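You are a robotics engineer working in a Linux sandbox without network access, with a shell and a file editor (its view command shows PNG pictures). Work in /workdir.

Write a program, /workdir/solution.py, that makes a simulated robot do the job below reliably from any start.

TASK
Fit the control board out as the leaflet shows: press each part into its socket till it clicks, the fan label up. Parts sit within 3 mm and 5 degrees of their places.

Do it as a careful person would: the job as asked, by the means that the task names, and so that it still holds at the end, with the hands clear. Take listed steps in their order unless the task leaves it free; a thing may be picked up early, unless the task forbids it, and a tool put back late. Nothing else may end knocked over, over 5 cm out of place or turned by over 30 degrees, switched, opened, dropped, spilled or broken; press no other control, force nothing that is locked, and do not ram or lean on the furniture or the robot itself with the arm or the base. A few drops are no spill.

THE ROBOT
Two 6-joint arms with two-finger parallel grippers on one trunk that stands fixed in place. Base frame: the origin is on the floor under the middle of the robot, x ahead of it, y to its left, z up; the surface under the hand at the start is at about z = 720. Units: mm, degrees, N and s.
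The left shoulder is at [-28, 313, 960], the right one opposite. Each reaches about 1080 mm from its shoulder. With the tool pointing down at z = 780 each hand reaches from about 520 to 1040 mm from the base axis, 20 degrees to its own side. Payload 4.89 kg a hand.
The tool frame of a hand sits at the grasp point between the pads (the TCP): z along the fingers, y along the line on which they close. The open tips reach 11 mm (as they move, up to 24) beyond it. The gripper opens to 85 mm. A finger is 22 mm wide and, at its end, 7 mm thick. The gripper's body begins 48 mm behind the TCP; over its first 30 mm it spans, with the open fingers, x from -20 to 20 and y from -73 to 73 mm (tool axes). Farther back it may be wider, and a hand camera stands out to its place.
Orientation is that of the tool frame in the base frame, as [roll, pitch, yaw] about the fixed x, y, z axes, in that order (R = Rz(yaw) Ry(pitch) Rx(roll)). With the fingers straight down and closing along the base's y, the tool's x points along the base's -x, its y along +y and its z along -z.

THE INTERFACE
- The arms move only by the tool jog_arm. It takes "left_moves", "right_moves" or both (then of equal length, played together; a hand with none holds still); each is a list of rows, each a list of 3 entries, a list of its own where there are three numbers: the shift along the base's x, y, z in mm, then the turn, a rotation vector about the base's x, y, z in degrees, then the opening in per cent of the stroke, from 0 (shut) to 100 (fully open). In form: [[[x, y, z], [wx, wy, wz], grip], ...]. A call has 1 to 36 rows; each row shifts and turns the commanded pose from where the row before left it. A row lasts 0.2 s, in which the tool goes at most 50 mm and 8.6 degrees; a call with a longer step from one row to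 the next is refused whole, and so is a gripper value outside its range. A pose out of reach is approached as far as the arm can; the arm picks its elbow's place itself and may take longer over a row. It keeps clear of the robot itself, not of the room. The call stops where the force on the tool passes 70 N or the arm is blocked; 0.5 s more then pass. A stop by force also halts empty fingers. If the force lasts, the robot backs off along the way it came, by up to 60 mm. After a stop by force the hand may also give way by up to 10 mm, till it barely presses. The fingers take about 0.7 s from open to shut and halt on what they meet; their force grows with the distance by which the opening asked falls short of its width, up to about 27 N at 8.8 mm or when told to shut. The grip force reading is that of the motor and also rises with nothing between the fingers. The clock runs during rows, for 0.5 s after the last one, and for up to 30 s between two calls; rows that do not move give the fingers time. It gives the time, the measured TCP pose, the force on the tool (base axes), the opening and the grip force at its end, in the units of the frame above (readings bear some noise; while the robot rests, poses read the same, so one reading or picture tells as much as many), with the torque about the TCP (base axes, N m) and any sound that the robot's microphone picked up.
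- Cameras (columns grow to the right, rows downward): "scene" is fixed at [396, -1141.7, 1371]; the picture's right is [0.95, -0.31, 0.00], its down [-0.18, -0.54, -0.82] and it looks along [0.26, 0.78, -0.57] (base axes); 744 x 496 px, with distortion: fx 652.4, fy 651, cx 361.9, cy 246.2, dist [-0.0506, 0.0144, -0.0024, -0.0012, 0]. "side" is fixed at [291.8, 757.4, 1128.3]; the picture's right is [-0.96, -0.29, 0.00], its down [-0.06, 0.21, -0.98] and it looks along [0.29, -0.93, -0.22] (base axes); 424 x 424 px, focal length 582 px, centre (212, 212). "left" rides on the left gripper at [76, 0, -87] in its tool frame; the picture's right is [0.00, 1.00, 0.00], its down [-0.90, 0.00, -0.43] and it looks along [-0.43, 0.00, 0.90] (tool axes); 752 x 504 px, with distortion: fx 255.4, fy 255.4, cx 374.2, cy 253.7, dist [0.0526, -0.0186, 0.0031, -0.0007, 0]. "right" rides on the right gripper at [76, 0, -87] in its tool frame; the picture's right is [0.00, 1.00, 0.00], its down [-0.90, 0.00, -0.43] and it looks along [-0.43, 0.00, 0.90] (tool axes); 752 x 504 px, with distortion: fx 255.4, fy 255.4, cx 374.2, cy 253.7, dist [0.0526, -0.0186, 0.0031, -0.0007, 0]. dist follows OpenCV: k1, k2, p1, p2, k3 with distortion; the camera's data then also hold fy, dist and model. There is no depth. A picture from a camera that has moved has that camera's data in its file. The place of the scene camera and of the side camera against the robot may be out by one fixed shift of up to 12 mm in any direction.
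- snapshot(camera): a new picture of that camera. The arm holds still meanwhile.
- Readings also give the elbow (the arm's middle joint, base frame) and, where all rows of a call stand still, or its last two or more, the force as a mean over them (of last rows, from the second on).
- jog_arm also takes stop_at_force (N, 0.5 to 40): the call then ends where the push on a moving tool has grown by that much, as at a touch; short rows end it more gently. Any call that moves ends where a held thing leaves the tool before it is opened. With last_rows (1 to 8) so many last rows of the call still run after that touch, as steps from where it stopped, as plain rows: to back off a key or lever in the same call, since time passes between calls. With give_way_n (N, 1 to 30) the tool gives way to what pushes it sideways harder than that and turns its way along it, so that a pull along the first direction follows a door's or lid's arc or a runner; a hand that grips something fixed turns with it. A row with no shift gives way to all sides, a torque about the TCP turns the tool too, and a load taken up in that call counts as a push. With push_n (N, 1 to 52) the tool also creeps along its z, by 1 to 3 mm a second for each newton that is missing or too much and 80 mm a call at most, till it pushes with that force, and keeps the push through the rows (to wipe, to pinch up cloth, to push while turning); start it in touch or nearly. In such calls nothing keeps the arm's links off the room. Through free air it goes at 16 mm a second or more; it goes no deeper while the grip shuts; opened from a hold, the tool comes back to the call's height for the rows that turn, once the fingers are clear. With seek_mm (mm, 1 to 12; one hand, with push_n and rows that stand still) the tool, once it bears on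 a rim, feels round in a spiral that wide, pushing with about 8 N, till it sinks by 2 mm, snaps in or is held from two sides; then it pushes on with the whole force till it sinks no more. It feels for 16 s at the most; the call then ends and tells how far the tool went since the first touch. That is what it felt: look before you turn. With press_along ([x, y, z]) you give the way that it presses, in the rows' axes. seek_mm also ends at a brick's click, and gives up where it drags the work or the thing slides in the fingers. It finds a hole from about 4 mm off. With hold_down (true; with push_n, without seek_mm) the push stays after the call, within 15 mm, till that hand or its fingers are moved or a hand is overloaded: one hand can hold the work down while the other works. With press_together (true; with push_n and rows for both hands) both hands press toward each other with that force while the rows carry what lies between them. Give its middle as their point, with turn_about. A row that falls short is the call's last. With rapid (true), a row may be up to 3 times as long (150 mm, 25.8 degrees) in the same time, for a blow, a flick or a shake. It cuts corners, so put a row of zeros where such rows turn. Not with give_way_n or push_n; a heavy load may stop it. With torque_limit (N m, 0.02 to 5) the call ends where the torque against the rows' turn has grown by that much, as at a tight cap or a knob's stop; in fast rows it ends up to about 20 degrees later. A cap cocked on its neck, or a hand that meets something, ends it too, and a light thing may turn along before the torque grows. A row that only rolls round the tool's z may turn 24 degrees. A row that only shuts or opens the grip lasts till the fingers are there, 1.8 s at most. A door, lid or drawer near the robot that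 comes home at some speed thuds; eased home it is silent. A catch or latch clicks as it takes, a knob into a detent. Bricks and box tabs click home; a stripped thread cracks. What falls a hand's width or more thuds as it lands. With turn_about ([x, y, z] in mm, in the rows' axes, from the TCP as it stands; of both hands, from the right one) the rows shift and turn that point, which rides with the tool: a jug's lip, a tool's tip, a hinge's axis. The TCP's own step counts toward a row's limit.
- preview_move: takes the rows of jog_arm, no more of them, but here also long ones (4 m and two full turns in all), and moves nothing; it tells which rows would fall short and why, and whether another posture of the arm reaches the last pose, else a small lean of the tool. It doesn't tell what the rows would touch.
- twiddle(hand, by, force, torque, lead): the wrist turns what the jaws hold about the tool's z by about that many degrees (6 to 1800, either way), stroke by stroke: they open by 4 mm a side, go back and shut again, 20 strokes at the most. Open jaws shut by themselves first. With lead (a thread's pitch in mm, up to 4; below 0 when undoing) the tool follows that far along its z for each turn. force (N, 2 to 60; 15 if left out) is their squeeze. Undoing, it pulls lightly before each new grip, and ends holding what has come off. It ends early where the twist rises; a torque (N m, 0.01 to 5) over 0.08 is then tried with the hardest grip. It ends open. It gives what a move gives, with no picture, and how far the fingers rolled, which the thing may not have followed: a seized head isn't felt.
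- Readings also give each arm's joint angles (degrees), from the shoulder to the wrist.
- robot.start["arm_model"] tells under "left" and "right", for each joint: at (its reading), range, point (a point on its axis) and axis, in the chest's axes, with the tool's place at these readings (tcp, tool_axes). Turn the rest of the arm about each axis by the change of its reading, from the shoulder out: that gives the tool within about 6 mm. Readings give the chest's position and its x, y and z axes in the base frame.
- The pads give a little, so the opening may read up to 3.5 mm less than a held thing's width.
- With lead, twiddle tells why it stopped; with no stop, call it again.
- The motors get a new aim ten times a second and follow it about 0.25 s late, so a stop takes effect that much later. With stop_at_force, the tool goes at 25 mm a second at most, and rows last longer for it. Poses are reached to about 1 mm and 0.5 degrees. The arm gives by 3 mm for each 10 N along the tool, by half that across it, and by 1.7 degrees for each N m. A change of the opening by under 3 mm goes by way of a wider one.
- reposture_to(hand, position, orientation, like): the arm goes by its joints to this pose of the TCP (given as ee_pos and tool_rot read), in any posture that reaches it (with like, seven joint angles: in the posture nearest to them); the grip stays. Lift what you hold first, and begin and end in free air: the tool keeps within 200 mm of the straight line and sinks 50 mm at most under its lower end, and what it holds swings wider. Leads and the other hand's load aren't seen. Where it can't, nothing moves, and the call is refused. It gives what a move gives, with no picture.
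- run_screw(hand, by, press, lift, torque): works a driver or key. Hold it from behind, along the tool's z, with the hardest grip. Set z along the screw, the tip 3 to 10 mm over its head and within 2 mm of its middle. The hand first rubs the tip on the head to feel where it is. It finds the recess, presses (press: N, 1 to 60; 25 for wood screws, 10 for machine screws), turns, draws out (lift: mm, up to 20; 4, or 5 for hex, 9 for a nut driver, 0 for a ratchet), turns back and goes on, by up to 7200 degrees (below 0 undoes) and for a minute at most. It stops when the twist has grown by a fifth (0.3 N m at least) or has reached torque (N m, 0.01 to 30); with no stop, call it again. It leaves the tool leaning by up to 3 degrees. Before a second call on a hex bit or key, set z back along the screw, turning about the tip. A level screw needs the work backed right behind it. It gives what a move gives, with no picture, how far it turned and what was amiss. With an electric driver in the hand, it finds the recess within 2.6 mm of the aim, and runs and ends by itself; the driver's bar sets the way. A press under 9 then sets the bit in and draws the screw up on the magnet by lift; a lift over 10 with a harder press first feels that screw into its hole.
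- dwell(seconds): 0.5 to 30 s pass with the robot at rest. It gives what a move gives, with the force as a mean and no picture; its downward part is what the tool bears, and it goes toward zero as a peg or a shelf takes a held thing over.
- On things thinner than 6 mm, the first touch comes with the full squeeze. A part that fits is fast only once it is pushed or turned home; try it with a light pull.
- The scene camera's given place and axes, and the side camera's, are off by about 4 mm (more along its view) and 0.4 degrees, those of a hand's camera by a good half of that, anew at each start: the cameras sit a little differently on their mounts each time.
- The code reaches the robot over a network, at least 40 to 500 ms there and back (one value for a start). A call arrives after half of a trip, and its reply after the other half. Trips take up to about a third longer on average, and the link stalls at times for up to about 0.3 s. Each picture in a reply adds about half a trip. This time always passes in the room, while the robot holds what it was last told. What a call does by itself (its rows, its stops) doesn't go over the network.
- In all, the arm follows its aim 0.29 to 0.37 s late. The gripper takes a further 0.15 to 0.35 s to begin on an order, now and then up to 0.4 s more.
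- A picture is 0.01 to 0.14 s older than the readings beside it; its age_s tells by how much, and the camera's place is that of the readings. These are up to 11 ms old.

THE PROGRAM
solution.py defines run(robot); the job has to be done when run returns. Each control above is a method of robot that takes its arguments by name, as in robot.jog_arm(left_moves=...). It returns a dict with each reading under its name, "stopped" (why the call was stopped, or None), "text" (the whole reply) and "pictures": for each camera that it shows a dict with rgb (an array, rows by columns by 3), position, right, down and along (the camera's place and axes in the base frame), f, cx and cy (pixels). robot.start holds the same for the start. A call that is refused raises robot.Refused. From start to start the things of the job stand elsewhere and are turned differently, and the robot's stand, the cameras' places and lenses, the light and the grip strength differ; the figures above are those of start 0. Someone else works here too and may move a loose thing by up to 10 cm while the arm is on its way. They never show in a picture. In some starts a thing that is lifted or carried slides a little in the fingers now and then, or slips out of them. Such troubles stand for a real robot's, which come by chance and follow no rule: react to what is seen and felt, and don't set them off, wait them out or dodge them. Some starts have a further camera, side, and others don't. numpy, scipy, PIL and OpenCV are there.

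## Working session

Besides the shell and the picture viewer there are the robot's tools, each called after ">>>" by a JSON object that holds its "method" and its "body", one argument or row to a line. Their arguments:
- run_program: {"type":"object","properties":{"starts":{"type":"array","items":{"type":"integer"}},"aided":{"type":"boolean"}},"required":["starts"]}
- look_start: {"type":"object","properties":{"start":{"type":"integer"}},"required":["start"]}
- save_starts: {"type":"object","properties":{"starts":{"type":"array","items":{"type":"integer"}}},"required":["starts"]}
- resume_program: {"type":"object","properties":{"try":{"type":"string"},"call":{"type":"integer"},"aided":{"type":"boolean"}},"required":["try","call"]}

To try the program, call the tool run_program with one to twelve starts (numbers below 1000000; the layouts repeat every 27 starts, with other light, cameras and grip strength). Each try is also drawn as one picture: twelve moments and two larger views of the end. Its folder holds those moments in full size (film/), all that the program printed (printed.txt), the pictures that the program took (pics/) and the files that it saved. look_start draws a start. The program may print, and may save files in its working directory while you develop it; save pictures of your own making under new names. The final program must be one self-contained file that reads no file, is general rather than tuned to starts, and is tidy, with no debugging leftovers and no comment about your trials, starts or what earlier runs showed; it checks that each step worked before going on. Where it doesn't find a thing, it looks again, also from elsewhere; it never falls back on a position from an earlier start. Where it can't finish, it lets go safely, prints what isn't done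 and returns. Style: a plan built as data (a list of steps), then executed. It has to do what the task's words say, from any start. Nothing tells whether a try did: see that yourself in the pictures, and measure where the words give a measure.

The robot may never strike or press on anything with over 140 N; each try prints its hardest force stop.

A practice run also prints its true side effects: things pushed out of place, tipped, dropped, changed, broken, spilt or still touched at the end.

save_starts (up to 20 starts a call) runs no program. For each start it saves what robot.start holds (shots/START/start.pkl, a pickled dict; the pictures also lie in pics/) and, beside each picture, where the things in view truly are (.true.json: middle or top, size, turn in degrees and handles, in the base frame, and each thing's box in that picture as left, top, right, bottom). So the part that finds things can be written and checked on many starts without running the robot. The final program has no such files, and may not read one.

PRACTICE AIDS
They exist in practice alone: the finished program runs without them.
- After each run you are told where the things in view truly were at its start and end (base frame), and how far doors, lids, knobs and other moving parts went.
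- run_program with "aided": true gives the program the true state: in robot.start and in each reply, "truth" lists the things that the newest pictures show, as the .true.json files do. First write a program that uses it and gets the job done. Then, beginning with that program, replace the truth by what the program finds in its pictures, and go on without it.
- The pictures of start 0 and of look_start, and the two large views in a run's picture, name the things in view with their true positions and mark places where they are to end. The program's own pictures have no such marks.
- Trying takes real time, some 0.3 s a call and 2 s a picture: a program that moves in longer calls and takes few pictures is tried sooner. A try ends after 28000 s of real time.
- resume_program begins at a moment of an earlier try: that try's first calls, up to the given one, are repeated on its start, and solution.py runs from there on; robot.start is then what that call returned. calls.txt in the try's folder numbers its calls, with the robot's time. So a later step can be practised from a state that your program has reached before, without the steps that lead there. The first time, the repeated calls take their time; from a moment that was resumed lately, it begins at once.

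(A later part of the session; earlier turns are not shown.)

View /workdir/pics/e1.png

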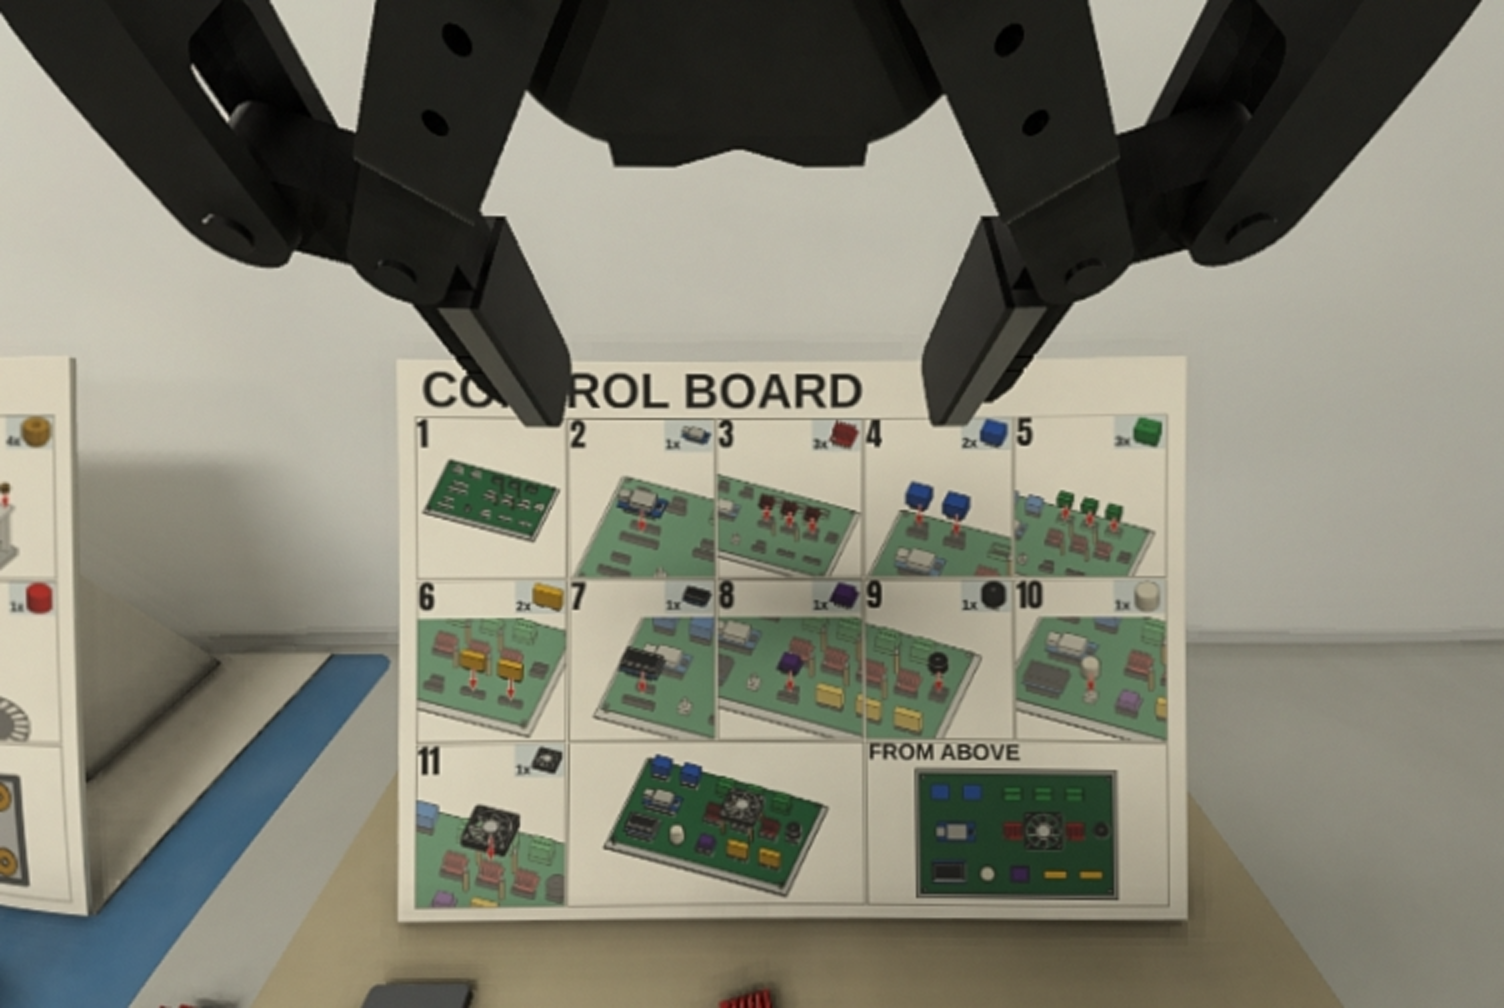

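View /workdir/pics/e3.png

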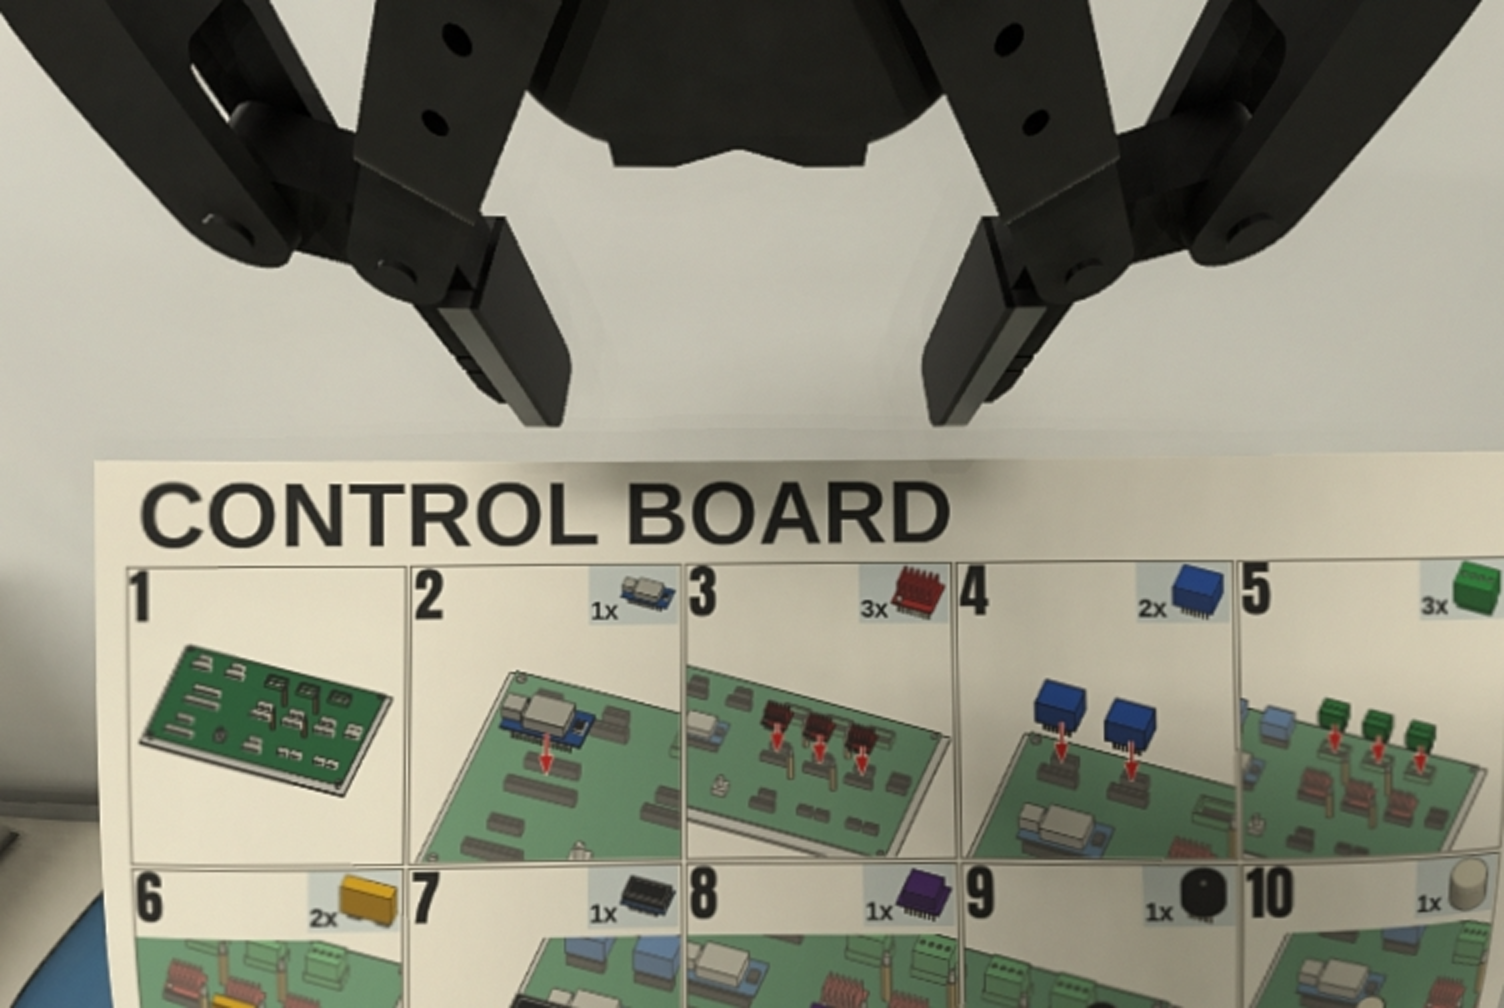

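View /workdir/pics/e6.png

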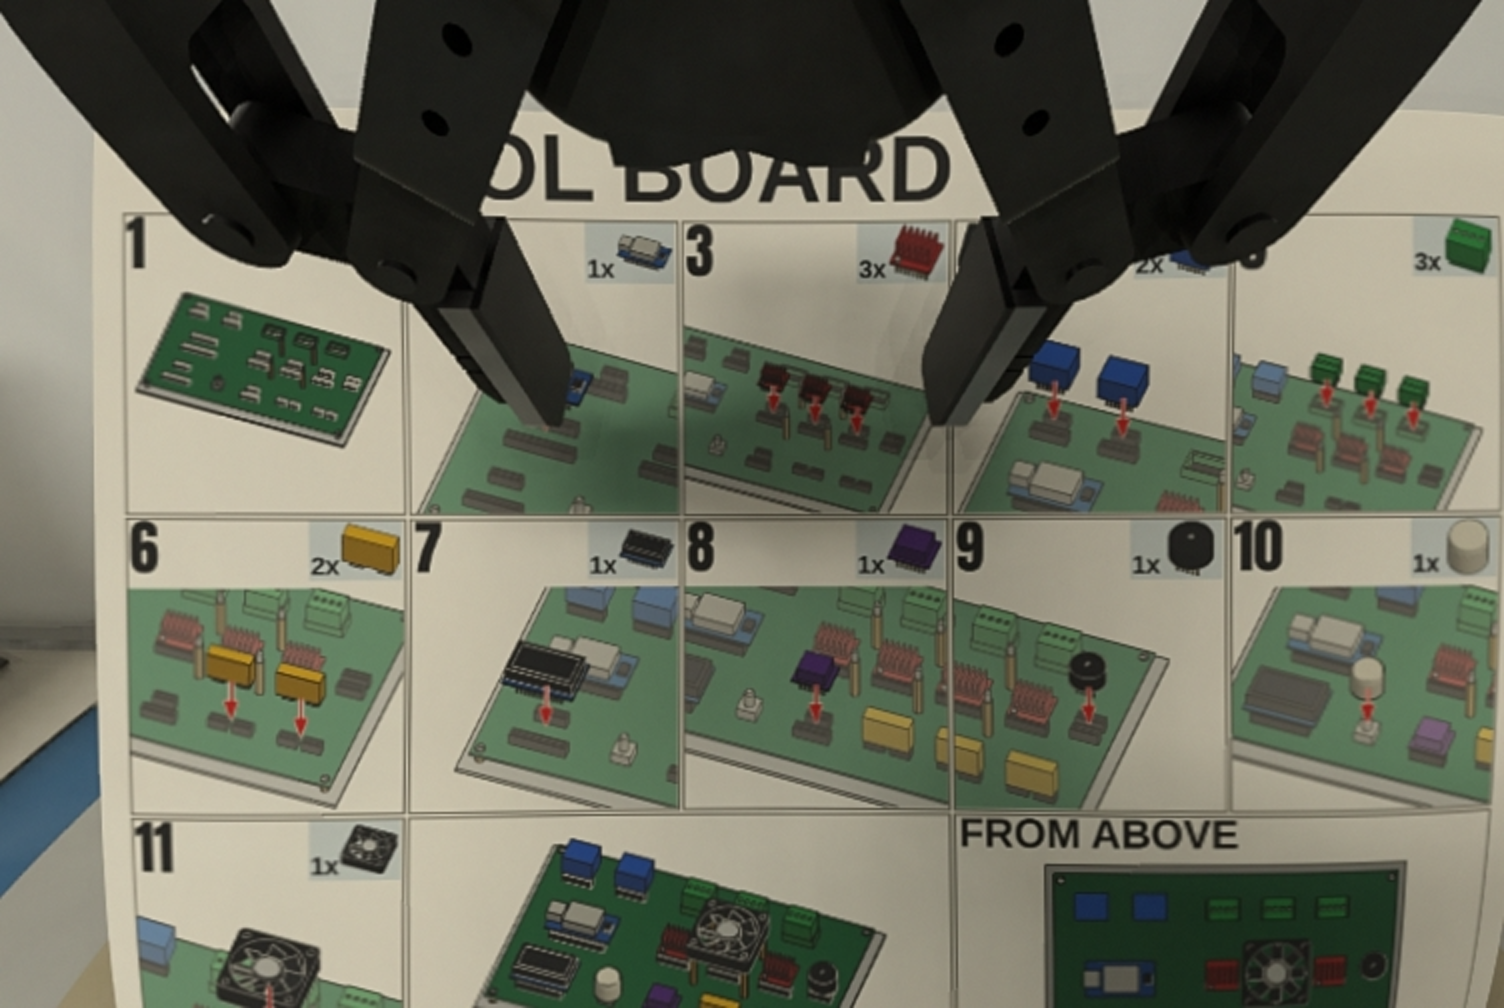

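View /workdir/pics/e9.png

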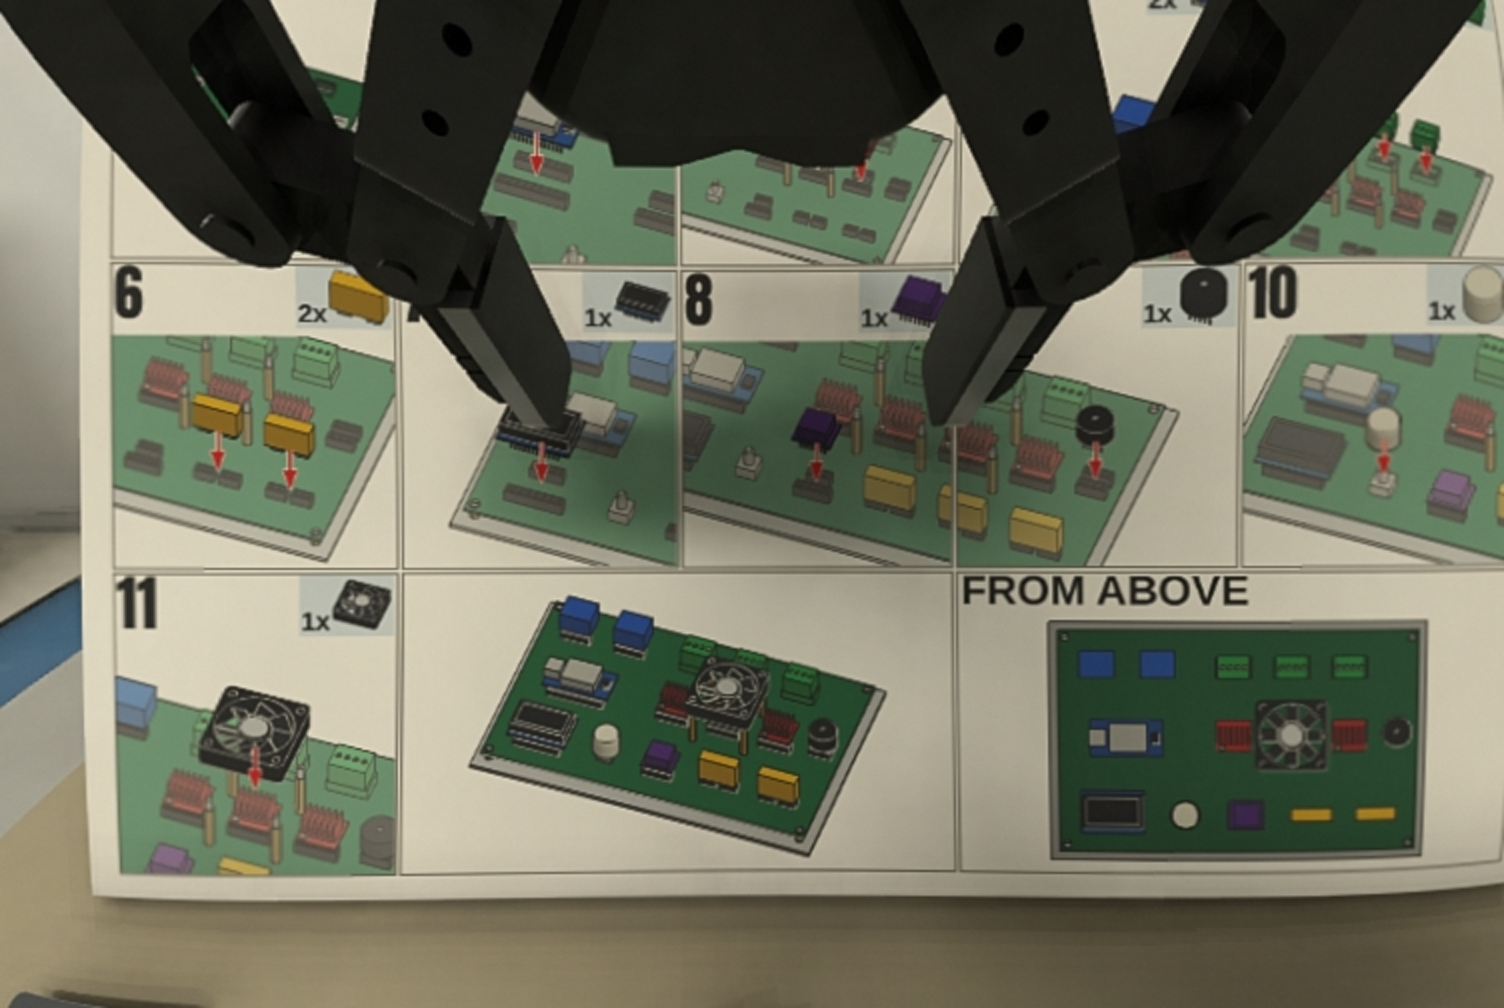

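View /workdir/pics/e16.png

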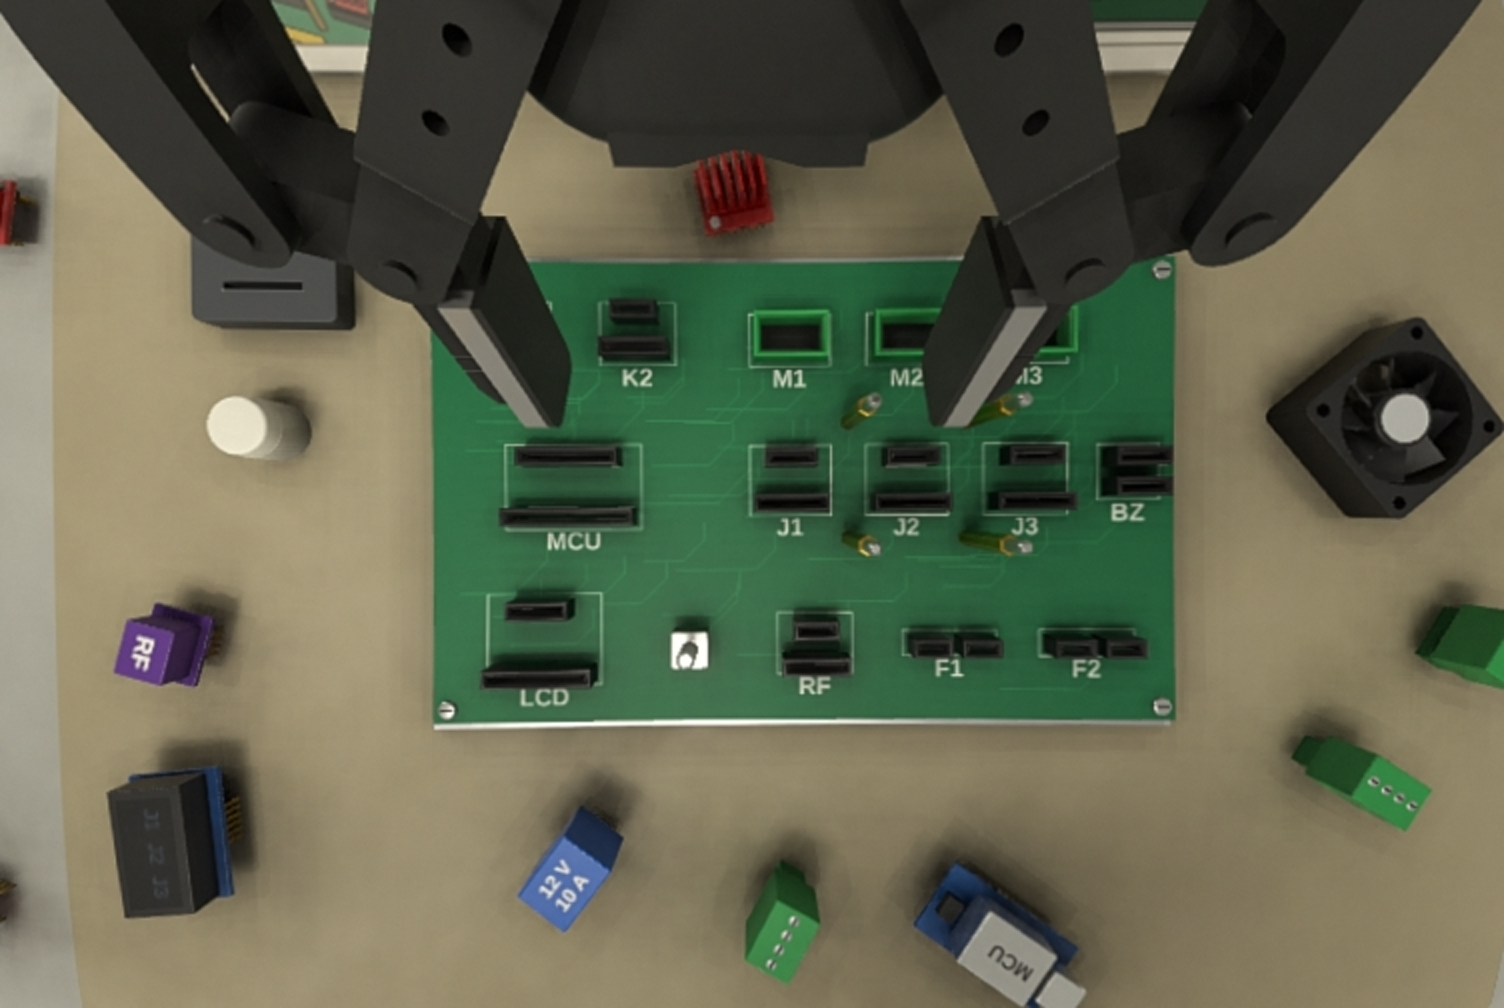

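```bash
cd /workdir; cat > dev/base.py <<'E'
import numpy as np, cv2, json, time, pickle
from scipy.spatial.transform import Rotation as Rot
def rz(a): return Rot.from_euler('z',a,degrees=True).as_matrix()
def ry(a): return Rot.from_euler('y',a,degrees=True).as_matrix()
def rx(a): return Rot.from_euler('x',a,degrees=True).as_matrix()
DOWN=np.diag([-1.,1,-1])
CAM=np.array([76.,0,-87])
LOG=[]
class Arm:
    def __init__(s,robot,side):
        s.robot=robot; s.side=side; s.r=robot.start; s.grip=100; s.cp=s.p; s.cR=s.R
    @property
    def p(s): return np.array(s.r[s.side+'_ee_pos'],float)
    @property
    def R(s): return Rot.from_euler('xyz',s.r[s.side+'_tool_rot'],degrees=True).as_matrix()
    def sync(s): s.cp=s.p; s.cR=s.R
    def rows(s,p,R=None,grip=None,step=40,n=1):
        d=np.array(p,float)-s.cp
        w=np.zeros(3) if R is None else Rot.from_matrix(R@s.cR.T).as_rotvec(degrees=True)
        n=int(max(n,np.ceil(np.linalg.norm(d)/step),np.ceil(np.linalg.norm(w)/8)))
        if grip is not None: s.grip=grip
        s.cp=np.array(p,float)
        if R is not None: s.cR=R
        return [[(d/n).tolist(),(w/n).tolist(),s.grip]]*n
    def still(s,n): return [[[0,0,0],[0,0,0],s.grip]]*n
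    def show(s,tag=''):
        r=s.r
        print(tag,np.round(s.cp,1),'err',np.round(s.p-s.cp,1),np.round(Rot.from_matrix(s.R@s.cR.T).as_rotvec(degrees=True),2),r['stopped'],r['time_s'],'F',r[s.side+'_contact_force'],'w',r[s.side+'_grip_width'],r[s.side+'_grip_force'],
              [l for l in r['text'].split('\n') if not l.startswith(('left_','right_','time_s','chest','right joints','left joints'))])
    def jog(s,rows,**k):
        s.r=s.robot.jog_arm(**{s.side+'_moves':rows},**k); return s.r
    def go(s,p,R=None,grip=None,step=40,n=1,still=0,**k):
        r=s.jog(s.rows(p,R,grip,step,n)+s.still(still),**k); s.show('go')
        return r
    def dwell(s,t): s.r=s.robot.dwell(seconds=t); s.show('dwell')
    def snap(s,tag='',cam=None):
        r=s.robot.snapshot(camera=cam or s.side)
        LOG.append(dict(tag=tag,pic=r['pictures'][cam or s.side],truth=r.get('truth'),p=s.p,R=s.R,read={k:v for k,v in s.r.items() if k not in('pictures','truth')}))
        return r
def save(): pickle.dump(LOG,open('log.pkl','wb'))
E
cat dev/base.py > solution.py; cat >> solution.py <<'E'
def run(robot):
    T=robot.start.get('truth')
    a=Arm(robot,'right')
    a.go([700,-370,900],DOWN); a.dwell(0.5); a.dwell(0.5); a.dwell(1)
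    a.go([700,-270,900]); a.dwell(0.5); a.dwell(0.5)
    for d in ([1,0,0],[0,1,0],[0,0,1],[-.3,0,0],[0,-.3,0],[0,0,-.3],[-.3,0,0],[0,-.3,0],[0,0,-.3]):
        a.go(a.cp+d); a.dwell(0.5)
    for k in range(3):
        a.jog([[(a.cp-a.p).tolist(),[0,0,0],100]]); a.show('corr')
    seen=set()
    for i in [0,1,4,7,9,11,12,13,14,15]:
        t=T[i]; c=np.array(t['centre'])
        for yaw,back in [(0,0),(0,76),(0,-30),(90,0),(-90,0)]:
            if t['name']=='push-on knob' and yaw: continue
            R=rz(yaw)@DOWN
            p=np.array([c[0],c[1],772.])-R[:,0]*back
            a.go([a.cp[0],a.cp[1],800]); a.go([p[0],p[1],800],R); a.go(p,still=3)
            a.snap(f"{t['name']}|{i}|{yaw}|{back}")
    save()
E
```

```text
(no output)
```

>>> {"method": "run_program", "body": {
  "starts": [0],
  "aided": true
}}

```text
start 0: the program ran to its end; ended at 315 s after 220 calls; force stops 0; side effects: none; picture: runs/005_start0/film.png
truly, at the start (base frame, mm): controller module middle [632.0, -455.0, 729.0], turned 55.0 degrees; motor driver middle [636.0, -92.0, 731.0], turned 78.0 degrees; motor driver middle [881.0, -109.0, 731.0], turned 84.0 degrees; motor driver middle [887.0, -367.0, 731.0], turned -78.0 degrees; relay middle [565.0, -273.0, 732.0], turned 118.0 degrees; relay middle [662.0, -313.0, 732.0], turned -38.0 degrees; terminal plug middle [731.0, -618.0, 731.0], turned 147.0 degrees; terminal plug middle [641.0, -381.0, 731.0], turned -29.0 degrees; terminal plug middle [687.0, -575.0, 731.0], turned -123.0 degrees; fuse middle [558.0, -429.0, 724.0], turned -42.0 degrees; fuse middle [546.0, -184.0, 724.0], turned 78.0 degrees; display module middle [669.0, -179.0, 729.0], turned -174.0 degrees; radio module middle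 [734.0, -178.0, 729.0], turned 164.0 degrees; buzzer middle [844.0, -739.0, 730.0], turned 137.0 degrees; push-on knob middle [807.0, -206.0, 728.0], turned 45.0 degrees; cooling fan middle [808.0, -590.0, 727.0], turned -141.0 degrees
truly, at the end (base frame, mm): controller module middle [632.0, -455.0, 729.0], turned 55.0 degrees; motor driver middle [636.0, -92.0, 731.0], turned 78.0 degrees; motor driver middle [881.0, -109.0, 731.0], turned 84.0 degrees; motor driver middle [887.0, -367.0, 731.0], turned -78.0 degrees; relay middle [506.0, -279.0, 732.0], turned 103.0 degrees; relay middle [662.0, -313.0, 732.0], turned -38.0 degrees; terminal plug middle [731.0, -618.0, 731.0], turned 147.0 degrees; terminal plug middle [641.0, -381.0, 731.0], turned -29.0 degrees; terminal plug middle [687.0, -575.0, 731.0], turned -123.0 degrees; fuse middle [558.0, -429.0, 724.0], turned -42.0 degrees; fuse middle [546.0, -184.0, 724.0], turned 78.0 degrees; display module middle [669.0, -179.0, 729.0], turned -174.0 degrees; radio module middle [734.0, -178.0, 729.0], turned 164.0 degrees; buzzer middle [844.0, -739.0, 730.0], turned 137.0 degrees; push-on knob middle [807.0, -206.0, 728.0], turned 45.0 degrees; cooling fan middle [808.0, -590.0, 727.0], turned -141.0 degrees
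one 272.0 F [-0.1, -1.1, 0.8] w 85.2 0.1 []
go [ 807. -206.  772.] err [ -7.2 -40.5   0. ] [-0.13 -0.29 -9.8 ] None 273.6 F [0.4, 0.0, -0.2] w 85.2 0.0 []
go [ 807. -206.  800.] err [ -8.4 -40.2  -1.4] [-0.13 -0.29 -9.8 ] None 275.0 F [0.2, -0.6, -0.4] w 85.2 0.1 []
go [ 883. -206.  800.] err [ -7.6 -36.3  -1.5] [-0.21 -0.08 -9.8 ] None 276.1 F [0.5, 0.0, 0.3] w 85.2 0.1 []
go [ 883. -206.  772.] err [ -8.5 -36.5  -1.2] [-0.12 -0.19 -9.8 ] None 277.8 F [1.1, -0.5, -1.0] w 85.2 0.1 []
go [ 883. -206.  800.] err [ -9.  -36.2  -1.4] [-0.13 -0.29 -9.8 ] None 279.1 F [-0.6, -0.5, 0.4] w 85.2 0.0 []
go [ 777. -206.  800.] err [ -8.1 -36.5   1.3] [-0.14 -0.49 -9.8 ] None 280.5 F [1.0, 0.4, -0.1] w 85.2 0.0 []
go [ 777. -206.  772.] err [-10.3 -37.6   1.2] [-0.12 -0.19 -9.8 ] None 282.1 F [-0.1, 0.4, -1.3] w 85.2 0.1 []
go [ 777. -206.  800.] err [-10.  -37.9   0.2] [-0.13 -0.29 -9.8 ] None 283.4 F [-0.5, 0.1, -0.5] w 85.2 0.0 []
go [ 808. -590.  800.] err [ -7.9 -37.1   2.2] [-0.13 -0.29 -9.8 ] None 287.1 F [-0.3, 0.5, 0.1] w 85.2 0.1 []
go [ 808. -590.  772.] err [ -8.4 -38.7   1.5] [-0.13 -0.29 -9.8 ] None 289.5 F [-0.4, -0.7, -0.5] w 85.2 0.1 []
go [ 808. -590.  800.] err [ -8.4 -38.    1.2] [-0.12 -0.19 -9.8 ] None 290.9 F [0.2, -0.9, -0.7] w 85.2 0.0 []
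go [ 884. -590.  800.] err [ -8.2 -37.9   1.7] [-0.13 -0.29 -9.8 ] None 292.9 F [0.2, 0.4, -0.4] w 85.2 0.0 []
go [ 884. -590.  772.] err [ -8.  -38.2   1.6] [-0.12 -0.19 -9.8 ] None 295.4 F [-0.1, -0.1, 0.2] w 85.2 0.1 []
go [ 884. -590.  800.] err [ -8.  -38.3   0.8] [-0.13 -0.29 -9.8 ] None 296.7 F [-0.2, 0.4, -0.4] w 85.2 0.0 []
go [ 778. -590.  800.] err [ -8.3 -36.7   2.4] [-0.13 -0.29 -9.8 ] None 298.3 F [0.3, -0.8, 0.6] w 85.2 0.1 []
go [ 778. -590.  772.] err [ -9.1 -36.    0.2] [-0.13 -0.29 -9.8 ] None 299.9 F [-0.4, 0.0, 0.1] w 85.2 0.0 []
go [ 778. -590.  800.] err [ -8.1 -36.7   0.3] [-0.12 -0.19 -9.8 ] None 301.2 F [0.7, -0.7, -1.8] w 85.2 0.0 []
go [ 808. -590.  800.] err [ -8.7 -38.    0.6] [ 0.21  0.08 -9.7 ] None 304.4 F [0.0, -0.7, -0.3] w 85.2 0.1 []
go [ 808. -590.  772.] err [ -9.7 -38.8   1.1] [ 0.21  0.08 -9.8 ] None 306.1 F [0.1, 0.2, 0.1] w 85.2 0.0 []
go [ 808. -590.  800.] err [ -9.3 -39.1   2. ] [ 0.21  0.08 -9.8 ] None 307.4 F [0.2, -0.3, -0.8] w 85.2 0.0 []
go [ 808. -590.  800.] err [ -8.8 -38.2   0.3] [ -0.37   0.33 -10.  ] None 312.8 F [0.0, -0.8, 0.1] w 85.2 0.0 []
go [ 808. -590.  772.] err [ -9.4 -37.9  -0.8] [-0.37  0.33 -9.9 ] None 314.4 F [0.0, 0.7, -0.5] w 85.2 0.2 []
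```

```bash
cd /workdir; cut -c1-200 runs/005_start0/printed.txt | head -120 | cut -c1-135
```

```text
go [ 700. -370.  900.] err [ 0.4  3.2 -0.3] [-0.   0.1  0.1] None 2.5 F [0.6, 0.2, -0.5] w 85.2 0.1 []
dwell [ 700. -370.  900.] err [ 0.3  3.1 -0.4] [-0. -0.  0.] None 3.7 F [0.4, 0.2, -0.5] w 85.2 0.0 []
dwell [ 700. -370.  900.] err [ 0.3  3.1 -0.3] [-0. -0.  0.] None 5.0 F [0.7, 0.1, 0.4] w 85.2 0.1 []
dwell [ 700. -370.  900.] err [ 0.3  3.1 -0.3] [-0. -0.  0.] None 6.7 F [0.0, 0.5, 0.0] w 85.2 0.1 []
go [ 700. -270.  900.] err [0.9 1.7 1. ] [-0.1  0.1  0.1] None 8.1 F [0.3, -0.4, 0.7] w 85.2 0.1 []
dwell [ 700. -270.  900.] err [0.8 1.  1.4] [-0.  -0.   0.1] None 9.3 F [-0.6, -0.9, -0.3] w 85.2 0.0 []
dwell [ 700. -270.  900.] err [0.8 1.  1.4] [-0.  -0.   0.1] None 10.5 F [0.3, -0.3, -0.3] w 85.2 0.0 []
go [ 701. -270.  900.] err [0.7 0.8 1.2] [-0.  -0.   0.1] None 11.5 F [-0.5, 0.8, 0.0] w 85.2 0.1 []
dwell [ 701. -270.  900.] err [0.7 0.8 1.2] [-0.  -0.   0.1] None 12.7 F [-0.2, -0.2, -0.2] w 85.2 0.1 []
go [ 701. -269.  900.] err [0.  1.2 1.1] [-0.  -0.   0.1] None 13.7 F [-0.4, -0.9, -0.3] w 85.2 0.1 []
dwell [ 701. -269.  900.] err [0.  1.1 1.1] [-0.  -0.   0.1] None 15.0 F [-0.1, -0.5, 0.3] w 85.2 0.1 []
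go [ 701. -269.  901.] err [0.  1.1 0.1] [-0.  -0.   0.1] None 16.0 F [-0.2, 0.6, -0.7] w 85.2 0.1 []
dwell [ 701. -269.  901.] err [0.  1.1 0.1] [-0.  -0.   0.1] None 17.1 F [0.4, -0.4, 0.2] w 85.2 0.1 []
go [ 700.7 -269.   901. ] err [0.3 1.1 0.1] [-0.  -0.   0.1] None 18.1 F [0.4, 0.4, -0.3] w 85.2 0.0 []
dwell [ 700.7 -269.   901. ] err [0.3 1.1 0.1] [-0.  -0.   0.1] None 19.3 F [0.3, -0.4, -0.3] w 85.2 0.0 []
go [ 700.7 -269.3  901. ] err [0.3 1.4 0.1] [-0.  -0.   0.1] None 20.3 F [-0.8, 0.2, -0.7] w 85.2 0.1 []
dwell [ 700.7 -269.3  901. ] err [0.3 1.4 0.1] [-0.  -0.   0.1] None 21.5 F [0.1, -0.1, 0.6] w 85.2 0.1 []
go [ 700.7 -269.3  900.7] err [0.3 1.4 0.4] [-0.  -0.   0.1] None 22.5 F [0.2, -0.2, 0.3] w 85.2 0.1 []
dwell [ 700.7 -269.3  900.7] err [0.3 1.4 0.4] [-0.  -0.   0.1] None 23.7 F [-0.1, 0.0, 0.0] w 85.2 0.1 []
go [ 700.4 -269.3  900.7] err [-0.7  0.7  0.7] [-0.  -0.   0.1] None 24.8 F [0.7, 0.2, 0.8] w 85.2 0.0 []
dwell [ 700.4 -269.3  900.7] err [-0.6  0.7  0.6] [-0.  -0.   0.1] None 26.0 F [0.8, 0.1, -0.8] w 85.2 0.2 []
go [ 700.4 -269.6  900.7] err [-1.  -0.2  0.5] [-0.  -0.   0.1] None 27.0 F [0.5, 0.4, -0.1] w 85.2 0.1 []
dwell [ 700.4 -269.6  900.7] err [-1.1 -0.1  0.5] [-0.  -0.   0.1] None 28.2 F [-0.2, -0.1, 0.3] w 85.2 0.1 []
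go [ 700.4 -269.6  900.4] err [-0.8  0.9  0.9] [-0.  -0.   0.1] None 29.2 F [0.1, 0.6, -0.1] w 85.2 0.0 []
dwell [ 700.4 -269.6  900.4] err [-0.7  0.8  0.9] [-0.  -0.   0.1] None 30.4 F [0.2, -0.6, 0.3] w 85.2 0.0 []
corr [ 700.4 -269.6  900.4] err [-0.3 -0.5 -1.4] [-0.  -0.   0.1] None 31.4 F [0.0, 0.1, -0.7] w 85.2 0.0 []
corr [ 700.4 -269.6  900.4] err [0.2 0.6 0.3] [-0.  -0.   0.1] None 32.4 F [-0.7, -0.7, 0.0] w 85.2 0.0 []
corr [ 700.4 -269.6  900.4] err [-0.  -0.3  0.1] [-0.  -0.   0.1] None 33.5 F [-0.3, 0.1, 0.1] w 85.2 0.0 []
go [ 700.4 -269.6  800. ] err [-1.4 -3.2  0.8] [-0.  -0.   0.1] None 34.9 F [-0.4, -0.8, 0.1] w 85.2 0.0 []
go [ 632. -455.  800.] err [-1.4 -1.5 -0.3] [ 0.2 -0.1  0.1] None 36.7 F [0.0, 0.0, 1.1] w 85.2 0.1 []
go [ 632. -455.  772.] err [ 0.  -2.9 -0.3] [0.  0.  0.1] None 38.3 F [-0.1, 0.7, 0.2] w 85.2 0.2 []
go [ 632. -455.  800.] err [-1.  -2.5 -0.6] [0.  0.  0.1] None 39.6 F [0.4, 0.5, -0.1] w 85.2 0.0 []
go [ 708. -455.  800.] err [ 1.4 -2.7 -2.3] [-0.   0.2  0.1] None 40.8 F [0.3, -0.5, 0.0] w 85.2 0.1 []
go [ 708. -455.  772.] err [-2.  -1.6 -1.3] [-0. -0.  0.] None 42.4 F [-0.4, 1.0, 0.7] w 85.2 0.1 []
go [ 708. -455.  800.] err [ 1.3 -0.7 -0.5] [-0.  -0.   0.1] None 43.7 F [0.3, 0.0, -1.1] w 85.2 0.1 []
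go [ 602. -455.  800.] err [-0.5  1.   1.4] [-0.  -0.2 -0. ] None 45.1 F [0.5, 0.0, -0.8] w 85.2 0.1 []
go [ 602. -455.  772.] err [ 0.6 -1.3  2.2] [-0.  -0.   0.1] None 46.8 F [0.1, -0.1, 0.7] w 85.2 0.1 []
go [ 602. -455.  800.] err [ 1.2 -2.9  0. ] [-0.  -0.   0.1] None 48.1 F [-0.4, 0.1, -0.4] w 85.2 0.2 []
go [ 632. -455.  800.] err [ 0.9 -1.4  0.4] [-0.1  0.3  0.1] None 51.3 F [0.2, 0.4, -0.1] w 85.2 0.1 []
go [ 632. -455.  772.] err [0.3 0.1 0.1] [-0.1  0.3 -0.1] None 52.9 F [0.0, 0.5, 0.3] w 85.2 0.1 []
go [ 632. -455.  800.] err [ 0.2 -0.1 -1.8] [-0.1  0.2 -0.1] None 54.3 F [0.6, 0.2, 0.1] w 85.2 0.0 []
go [ 632. -455.  800.] err [ 1.3 -1.5  0.2] [ 0.1 -0.  -0.3] None 59.9 F [0.0, -0.5, 0.0] w 85.2 0.0 []
go [ 632. -455.  772.] err [-0.6 -1.9 -0.7] [ 0.1 -0.  -0.2] None 61.5 F [-0.1, 1.2, 0.6] w 85.2 0.1 []
go [ 632. -455.  800.] err [-1.9 -1.7  0. ] [ 0.1 -0.1 -0.2] None 62.8 F [0.5, 0.7, -0.3] w 85.2 0.0 []
go [636. -92. 800.] err [ -2.2 -38.    0.6] [ 0.08 -0.21 -9.  ] None 65.8 F [-0.2, 0.5, -0.2] w 85.2 0.0 ['right hand out of reach, app
go [636. -92. 772.] err [ -0.2 -36.2  -1.3] [ 0.1  -0.01 -9.1 ] None 67.5 F [0.2, 0.7, -0.4] w 85.2 0.1 []
go [636. -92. 800.] err [ -1.5 -36.   -2.7] [ 0.1  -0.01 -9.1 ] None 68.8 F [0.6, 0.0, 0.1] w 85.2 0.1 []
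go [712. -92. 800.] err [ -0.5 -38.3  -0.8] [ 0.12  0.19 -9.1 ] None 70.0 F [-0.1, 0.6, 0.0] w 85.2 0.1 []
go [712. -92. 772.] err [ -0.4 -37.4  -1.9] [ 0.1  -0.01 -9.1 ] None 71.6 F [-0.7, 0.0, 0.6] w 85.2 0.1 []
go [712. -92. 800.] err [ -0.2 -36.6   1.2] [ 0.1  -0.01 -9.1 ] None 72.9 F [0.2, 0.9, 0.4] w 85.2 0.1 []
go [606. -92. 800.] err [ 30.1 -36.7   2.4] [ 0.09 -0.11 -9.1 ] None 74.4 F [0.1, 0.1, 0.4] w 85.2 0.0 ['right hand out of reach, appro
go [606. -92. 772.] err [ 29.8 -38.1   1.3] [ 0.1  -0.01 -9.1 ] None 76.0 F [0.0, 0.5, -0.5] w 85.2 0.1 []
go [606. -92. 800.] err [ 28.5 -38.3   0.5] [ 0.1  -0.01 -9.1 ] None 77.4 F [0.1, -0.3, 0.7] w 85.2 0.2 []
go [636. -92. 800.] err [ 30.9 -39.9  -0.4] [ 0.01  0.1  -9.3 ] None 80.6 F [-1.0, 0.2, -0.5] w 85.2 0.0 []
go [636. -92. 772.] err [ 32.  -40.3  -1.9] [ 0.01  0.1  -9.2 ] None 82.2 F [-0.3, -0.4, -0.5] w 85.2 0.1 []
go [636. -92. 800.] err [ 30.8 -40.9  -2.5] [ 0.   0.  -9.2] None 83.4 F [0.3, 0.1, -1.1] w 85.2 0.1 []
go [636. -92. 800.] err [ 30.7 -39.2  -0.9] [ 0.02  0.2  -9.1 ] None 88.8 F [0.2, 0.8, -0.1] w 85.2 0.1 []
go [636. -92. 772.] err [ 30.1 -40.9  -1. ] [ 0.02  0.2  -9.  ] None 90.5 F [-0.5, -0.1, 0.2] w 85.2 0.1 []
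go [636. -92. 800.] err [ 28.2 -40.5  -1. ] [ 0.1  -0.01 -9.4 ] None 91.8 F [-0.8, 0.0, 1.4] w 85.2 0.0 []
go [ 565. -273.  800.] err [ 29.8 -42.3  -1. ] [ 0.19 -0.12 -9.1 ] None 95.0 F [-0.3, 1.2, 0.6] w 85.2 0.1 []
go [ 565. -273.  772.] err [ 30.2 -40.    0.6] [ 0.1  -0.01 -9.2 ] None 96.7 F [0.2, -0.1, 0.3] w 85.2 0.0 []
go [ 565. -273.  800.] err [ 31.5 -39.8   0.9] [ 0.09 -0.11 -9.2 ] None 98.0 F [0.9, 0.2, -0.3] w 85.2 0.1 []
go [ 641. -273.  800.] err [ 30.8 -40.6   0.7] [ 0.02  0.2  -9.2 ] None 99.2 F [-0.5, 0.1, 0.6] w 85.2 0.0 []
go [ 641. -273.  772.] err [ 29.6 -41.2   0.7] [ 0.1  -0.01 -9.2 ] None 100.8 F [0.0, 0.7, 0.5] w 85.2 0.0 []
go [ 641. -273.  800.] err [ 28.6 -38.8  -0.3] [ 0.1  -0.01 -9.2 ] None 102.2 F [0.2, 0.9, 0.5] w 85.2 0.2 []
go [ 535. -273.  800.] err [ 31.  -39.8  -1.1] [ 0.08 -0.21 -9.2 ] None 103.6 F [-0.1, -0.1, 0.3] w 85.2 0.1 []
go [ 535. -273.  772.] err [ 32.7 -37.9  -0.5] [ 0.1  -0.01 -9.2 ] None 105.2 F [-0.3, -0.1, 0.6] w 85.2 0.0 []
go [ 535. -273.  800.] err [ 29.6 -39.1  -0.2] [ 0.09 -0.11 -9.2 ] None 106.5 F [0.3, 0.9, -0.6] w 85.2 0.1 []
go [ 565. -273.  800.] err [ 31.1 -39.5  -1.4] [-0.11 -0.09 -9.4 ] None 109.7 F [0.7, -0.1, -0.7] w 85.2 0.0 []
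go [ 565. -273.  772.] err [ 30.5 -39.1  -2.7] [-0.1   0.01 -9.4 ] None 111.2 F [1.0, -0.3, -0.7] w 85.2 0.0 []
go [ 565. -273.  800.] err [ 31.7 -39.5  -2.2] [-0.1   0.01 -9.4 ] None 112.6 F [-0.2, -0.4, -0.5] w 85.2 0.1 []
go [ 565. -273.  800.] err [ 31.4 -39.3  -0.5] [ 0.   0.  -9.3] None 118.0 F [-0.9, 0.3, 0.1] w 85.2 0.0 []
go [ 565. -273.  772.] err [ 31.4 -40.3  -0.6] [ 0.   0.  -9.3] None 119.6 F [0.7, -1.3, 0.3] w 85.2 0.0 []
go [ 565. -273.  800.] err [ 30.3 -40.9   0.2] [ 0.   0.  -9.3] None 120.9 F [1.0, -1.2, -0.6] w 85.2 0.0 []
go [ 641. -381.  800.] err [ 31.3 -39.7  -1.1] [-0.09  0.11 -9.1 ] None 124.1 F [1.3, -0.1, -0.2] w 85.2 0.1 []
go [ 641. -381.  772.] err [ 32.7 -39.9  -1.1] [-0.09  0.11 -9.2 ] None 125.7 F [-0.2, 0.1, -0.1] w 85.2 0.0 []
go [ 641. -381.  800.] err [ 33.2 -40.4  -1.2] [-0.09  0.11 -9.2 ] None 127.0 F [-0.4, -1.0, -0.2] w 85.2 0.0 []
go [ 717. -381.  800.] err [ 31.9 -41.1  -0.2] [-0.08  0.31 -9.2 ] None 128.2 F [1.3, -0.4, -0.4] w 85.2 0.0 []
go [ 717. -381.  772.] err [ 31.8 -40.4   0.1] [-0.09  0.11 -9.2 ] None 129.8 F [-0.3, -0.3, 0.1] w 85.2 0.0 []
go [ 717. -381.  800.] err [ 30.7 -41.3  -0.5] [-0.1   0.01 -9.3 ] None 131.1 F [-0.8, 0.6, 0.1] w 85.2 0.1 []
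go [ 611. -381.  800.] err [ 29.1 -39.8  -2.2] [-0.1   0.01 -9.3 ] None 132.7 F [0.9, 0.0, 1.1] w 85.2 0.1 []
go [ 611. -381.  772.] err [ 29.2 -38.9  -1.5] [-0.09  0.11 -9.2 ] None 134.3 F [0.1, -0.8, 0.7] w 85.2 0.0 []
go [ 611. -381.  800.] err [ 28.2 -38.6  -2.8] [-0.09  0.11 -9.2 ] None 135.6 F [-0.2, 0.0, -0.1] w 85.2 0.0 []
go [ 641. -381.  800.] err [ 30.3 -40.   -2.1] [-0.19  0.12 -9.3 ] None 138.8 F [-0.1, -0.4, -0.4] w 85.2 0.0 []
go [ 641. -381.  772.] err [ 31.5 -40.3  -1.3] [-0.19  0.12 -9.4 ] None 140.4 F [0.1, 0.0, 0.3] w 85.2 0.1 []
go [ 641. -381.  800.] err [ 30.2 -38.9  -2.4] [-0.2   0.02 -9.4 ] None 141.8 F [-0.2, 0.1, 0.0] w 85.2 0.1 []
go [ 641. -381.  800.] err [ 30.4 -38.9  -0.9] [ 0.22  0.18 -9.5 ] None 147.2 F [0.0, 0.3, -0.1] w 85.2 0.1 []
go [ 641. -381.  772.] err [ 28.6 -40.7  -1.2] [ 0.11  0.09 -9.3 ] None 148.8 F [0.2, -0.7, 1.0] w 85.2 0.1 []
go [ 641. -381.  800.] err [ 30.1 -39.   -0.9] [ 0.11  0.09 -9.3 ] None 150.1 F [0.4, -1.1, 0.8] w 85.2 0.1 []
go [ 558. -429.  800.] err [ 29.5 -39.4  -0.4] [-0.22 -0.18 -9.5 ] None 153.2 F [-0.9, 0.8, 0.4] w 85.2 0.0 []
go [ 558. -429.  772.] err [ 30.4 -37.5  -0.2] [-0.22 -0.18 -9.6 ] None 154.8 F [-0.5, -0.4, 0.1] w 85.2 0.0 []
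go [ 558. -429.  800.] err [ 32.4 -39.3   0.6] [-0.22 -0.18 -9.6 ] None 156.3 F [0.2, 0.0, 0.4] w 85.2 0.0 []
go [ 634. -429.  800.] err [ 30.2 -37.9  -0.7] [-0.3   0.03 -9.6 ] None 157.5 F [-0.6, 0.0, 0.1] w 85.2 0.0 []
go [ 634. -429.  772.] err [ 30.7 -38.2   0.6] [-0.22 -0.18 -9.6 ] None 159.1 F [-0.4, -0.1, -0.8] w 85.2 0.0 []
go [ 634. -429.  800.] err [ 28.9 -39.1  -1.5] [-0.22 -0.18 -9.6 ] None 160.5 F [0.4, 0.6, 0.0] w 85.2 0.0 []
go [ 528. -429.  800.] err [ 29.5 -39.5  -2.8] [-0.01 -0.1  -9.6 ] None 161.9 F [-0.1, -0.3, 0.3] w 85.2 0.0 []
go [ 528. -429.  772.] err [ 30.2 -39.4  -1.8] [ 0.01  0.1  -9.6 ] None 163.5 F [0.2, 0.3, -0.6] w 85.2 0.1 []
go [ 528. -429.  800.] err [ 31.7 -39.2  -2.4] [-0.   0.  -9.6] None 165.1 F [0.3, 0.1, 0.4] w 85.2 0.1 []
go [ 558. -429.  800.] err [ 31.2 -39.7  -0.8] [-0.18  0.22 -9.7 ] None 168.3 F [-0.1, 0.2, 0.2] w 85.2 0.1 []
go [ 558. -429.  772.] err [ 32.4 -38.9   0.3] [-0.19  0.12 -9.3 ] None 169.9 F [-0.2, 0.5, 0.1] w 85.2 0.0 []
go [ 558. -429.  800.] err [ 33.2 -41.7  -0.9] [-0.19  0.12 -9.3 ] None 171.2 F [-0.1, 0.1, 0.0] w 85.2 0.0 []
go [ 558. -429.  800.] err [ 30.8 -39.4  -0.6] [ 0.21  0.08 -9.6 ] None 176.6 F [-0.4, 0.6, -0.1] w 85.2 0.0 []
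go [ 558. -429.  772.] err [ 32.1 -38.4  -1.6] [ 0.21  0.08 -9.5 ] None 178.2 F [-0.2, -0.4, 0.9] w 85.2 0.1 []
go [ 558. -429.  800.] err [ 31.3 -38.    1.1] [ 0.2  -0.02 -9.5 ] None 179.5 F [-0.3, -0.6, 0.0] w 85.2 0.2 []
go [ 669. -179.  800.] err [ 33.2 -37.9   0.6] [-0.18  0.22 -9.3 ] None 182.7 F [-0.1, 0.5, -0.8] w 85.2 0.1 []
go [ 669. -179.  772.] err [ 32.2 -37.3   0.9] [ 0.01  0.1  -9.4 ] None 184.3 F [0.3, 0.0, -0.7] w 85.2 0.1 []
go [ 669. -179.  800.] err [ 32.  -37.6  -1.2] [ 0.01  0.1  -9.4 ] None 185.7 F [0.5, 0.2, -0.2] w 85.2 0.0 []
go [ 745. -179.  800.] err [ 30.7 -40.1   0. ] [-0.08  0.31 -9.4 ] None 186.9 F [0.3, 1.1, 0.2] w 85.2 0.0 []
go [ 745. -179.  772.] err [ 30.3 -41.2  -0.3] [ 0.01  0.1  -9.4 ] None 188.5 F [-0.4, 0.1, 0.9] w 85.2 0.0 []
go [ 745. -179.  800.] err [ 29.5 -41.   -0.9] [ 0.01  0.1  -9.4 ] None 189.8 F [0.1, -0.7, -0.7] w 85.2 0.0 []
go [ 639. -179.  800.] err [ 29.9 -40.5   0.3] [-0.   0.  -9.4] None 191.3 F [-0.5, -0.7, -0.4] w 85.2 0.0 []
go [ 639. -179.  772.] err [ 28.3 -41.1   0. ] [ 0.01  0.1  -9.4 ] None 192.9 F [0.0, -0.1, -0.3] w 85.2 0.0 []
go [ 639. -179.  800.] err [ 29.5 -40.4  -1.9] [ 0.01  0.1  -9.4 ] None 194.3 F [-0.4, -1.1, 0.2] w 85.2 0.1 []
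go [ 669. -179.  800.] err [ 29.9 -39.7  -1.5] [ 0.32  0.18 -9.3 ] None 197.5 F [0.6, -0.2, 0.0] w 85.2 0.1 []
go [ 669. -179.  772.] err [ 30.1 -40.7  -0.5] [ 0.09 -0.11 -9.5 ] None 199.1 F [-0.5, 0.6, 0.1] w 85.2 0.0 []
go [ 669. -179.  800.] err [ 31.2 -40.2  -0.4] [ 0.09 -0.11 -9.5 ] None 200.4 F [-0.4, 0.3, 0.2] w 85.2 0.1 []
go [ 669. -179.  800.] err [ 30.3 -40.1  -0.7] [-0.1   0.01 -9.6 ] None 205.8 F [-0.7, 1.6, -0.3] w 85.2 0.1 []
go [ 669. -179.  772.] err [ 29.3 -39.6   0.1] [-0.1   0.01 -9.5 ] None 207.4 F [-0.4, 1.0, 0.7] w 85.2 0.1 []
go [ 669. -179.  800.] err [ 28.9 -39.6  -0.9] [-0.11 -0.09 -9.5 ] None 208.8 F [0.3, -0.2, 0.0] w 85.2 0.0 []
go [ 734. -178.  800.] err [ 29.7 -39.9  -0.7] [-0.18  0.22 -9.9 ] None 212.0 F [0.6, 0.2, 0.1] w 85.2 0.0 []
```

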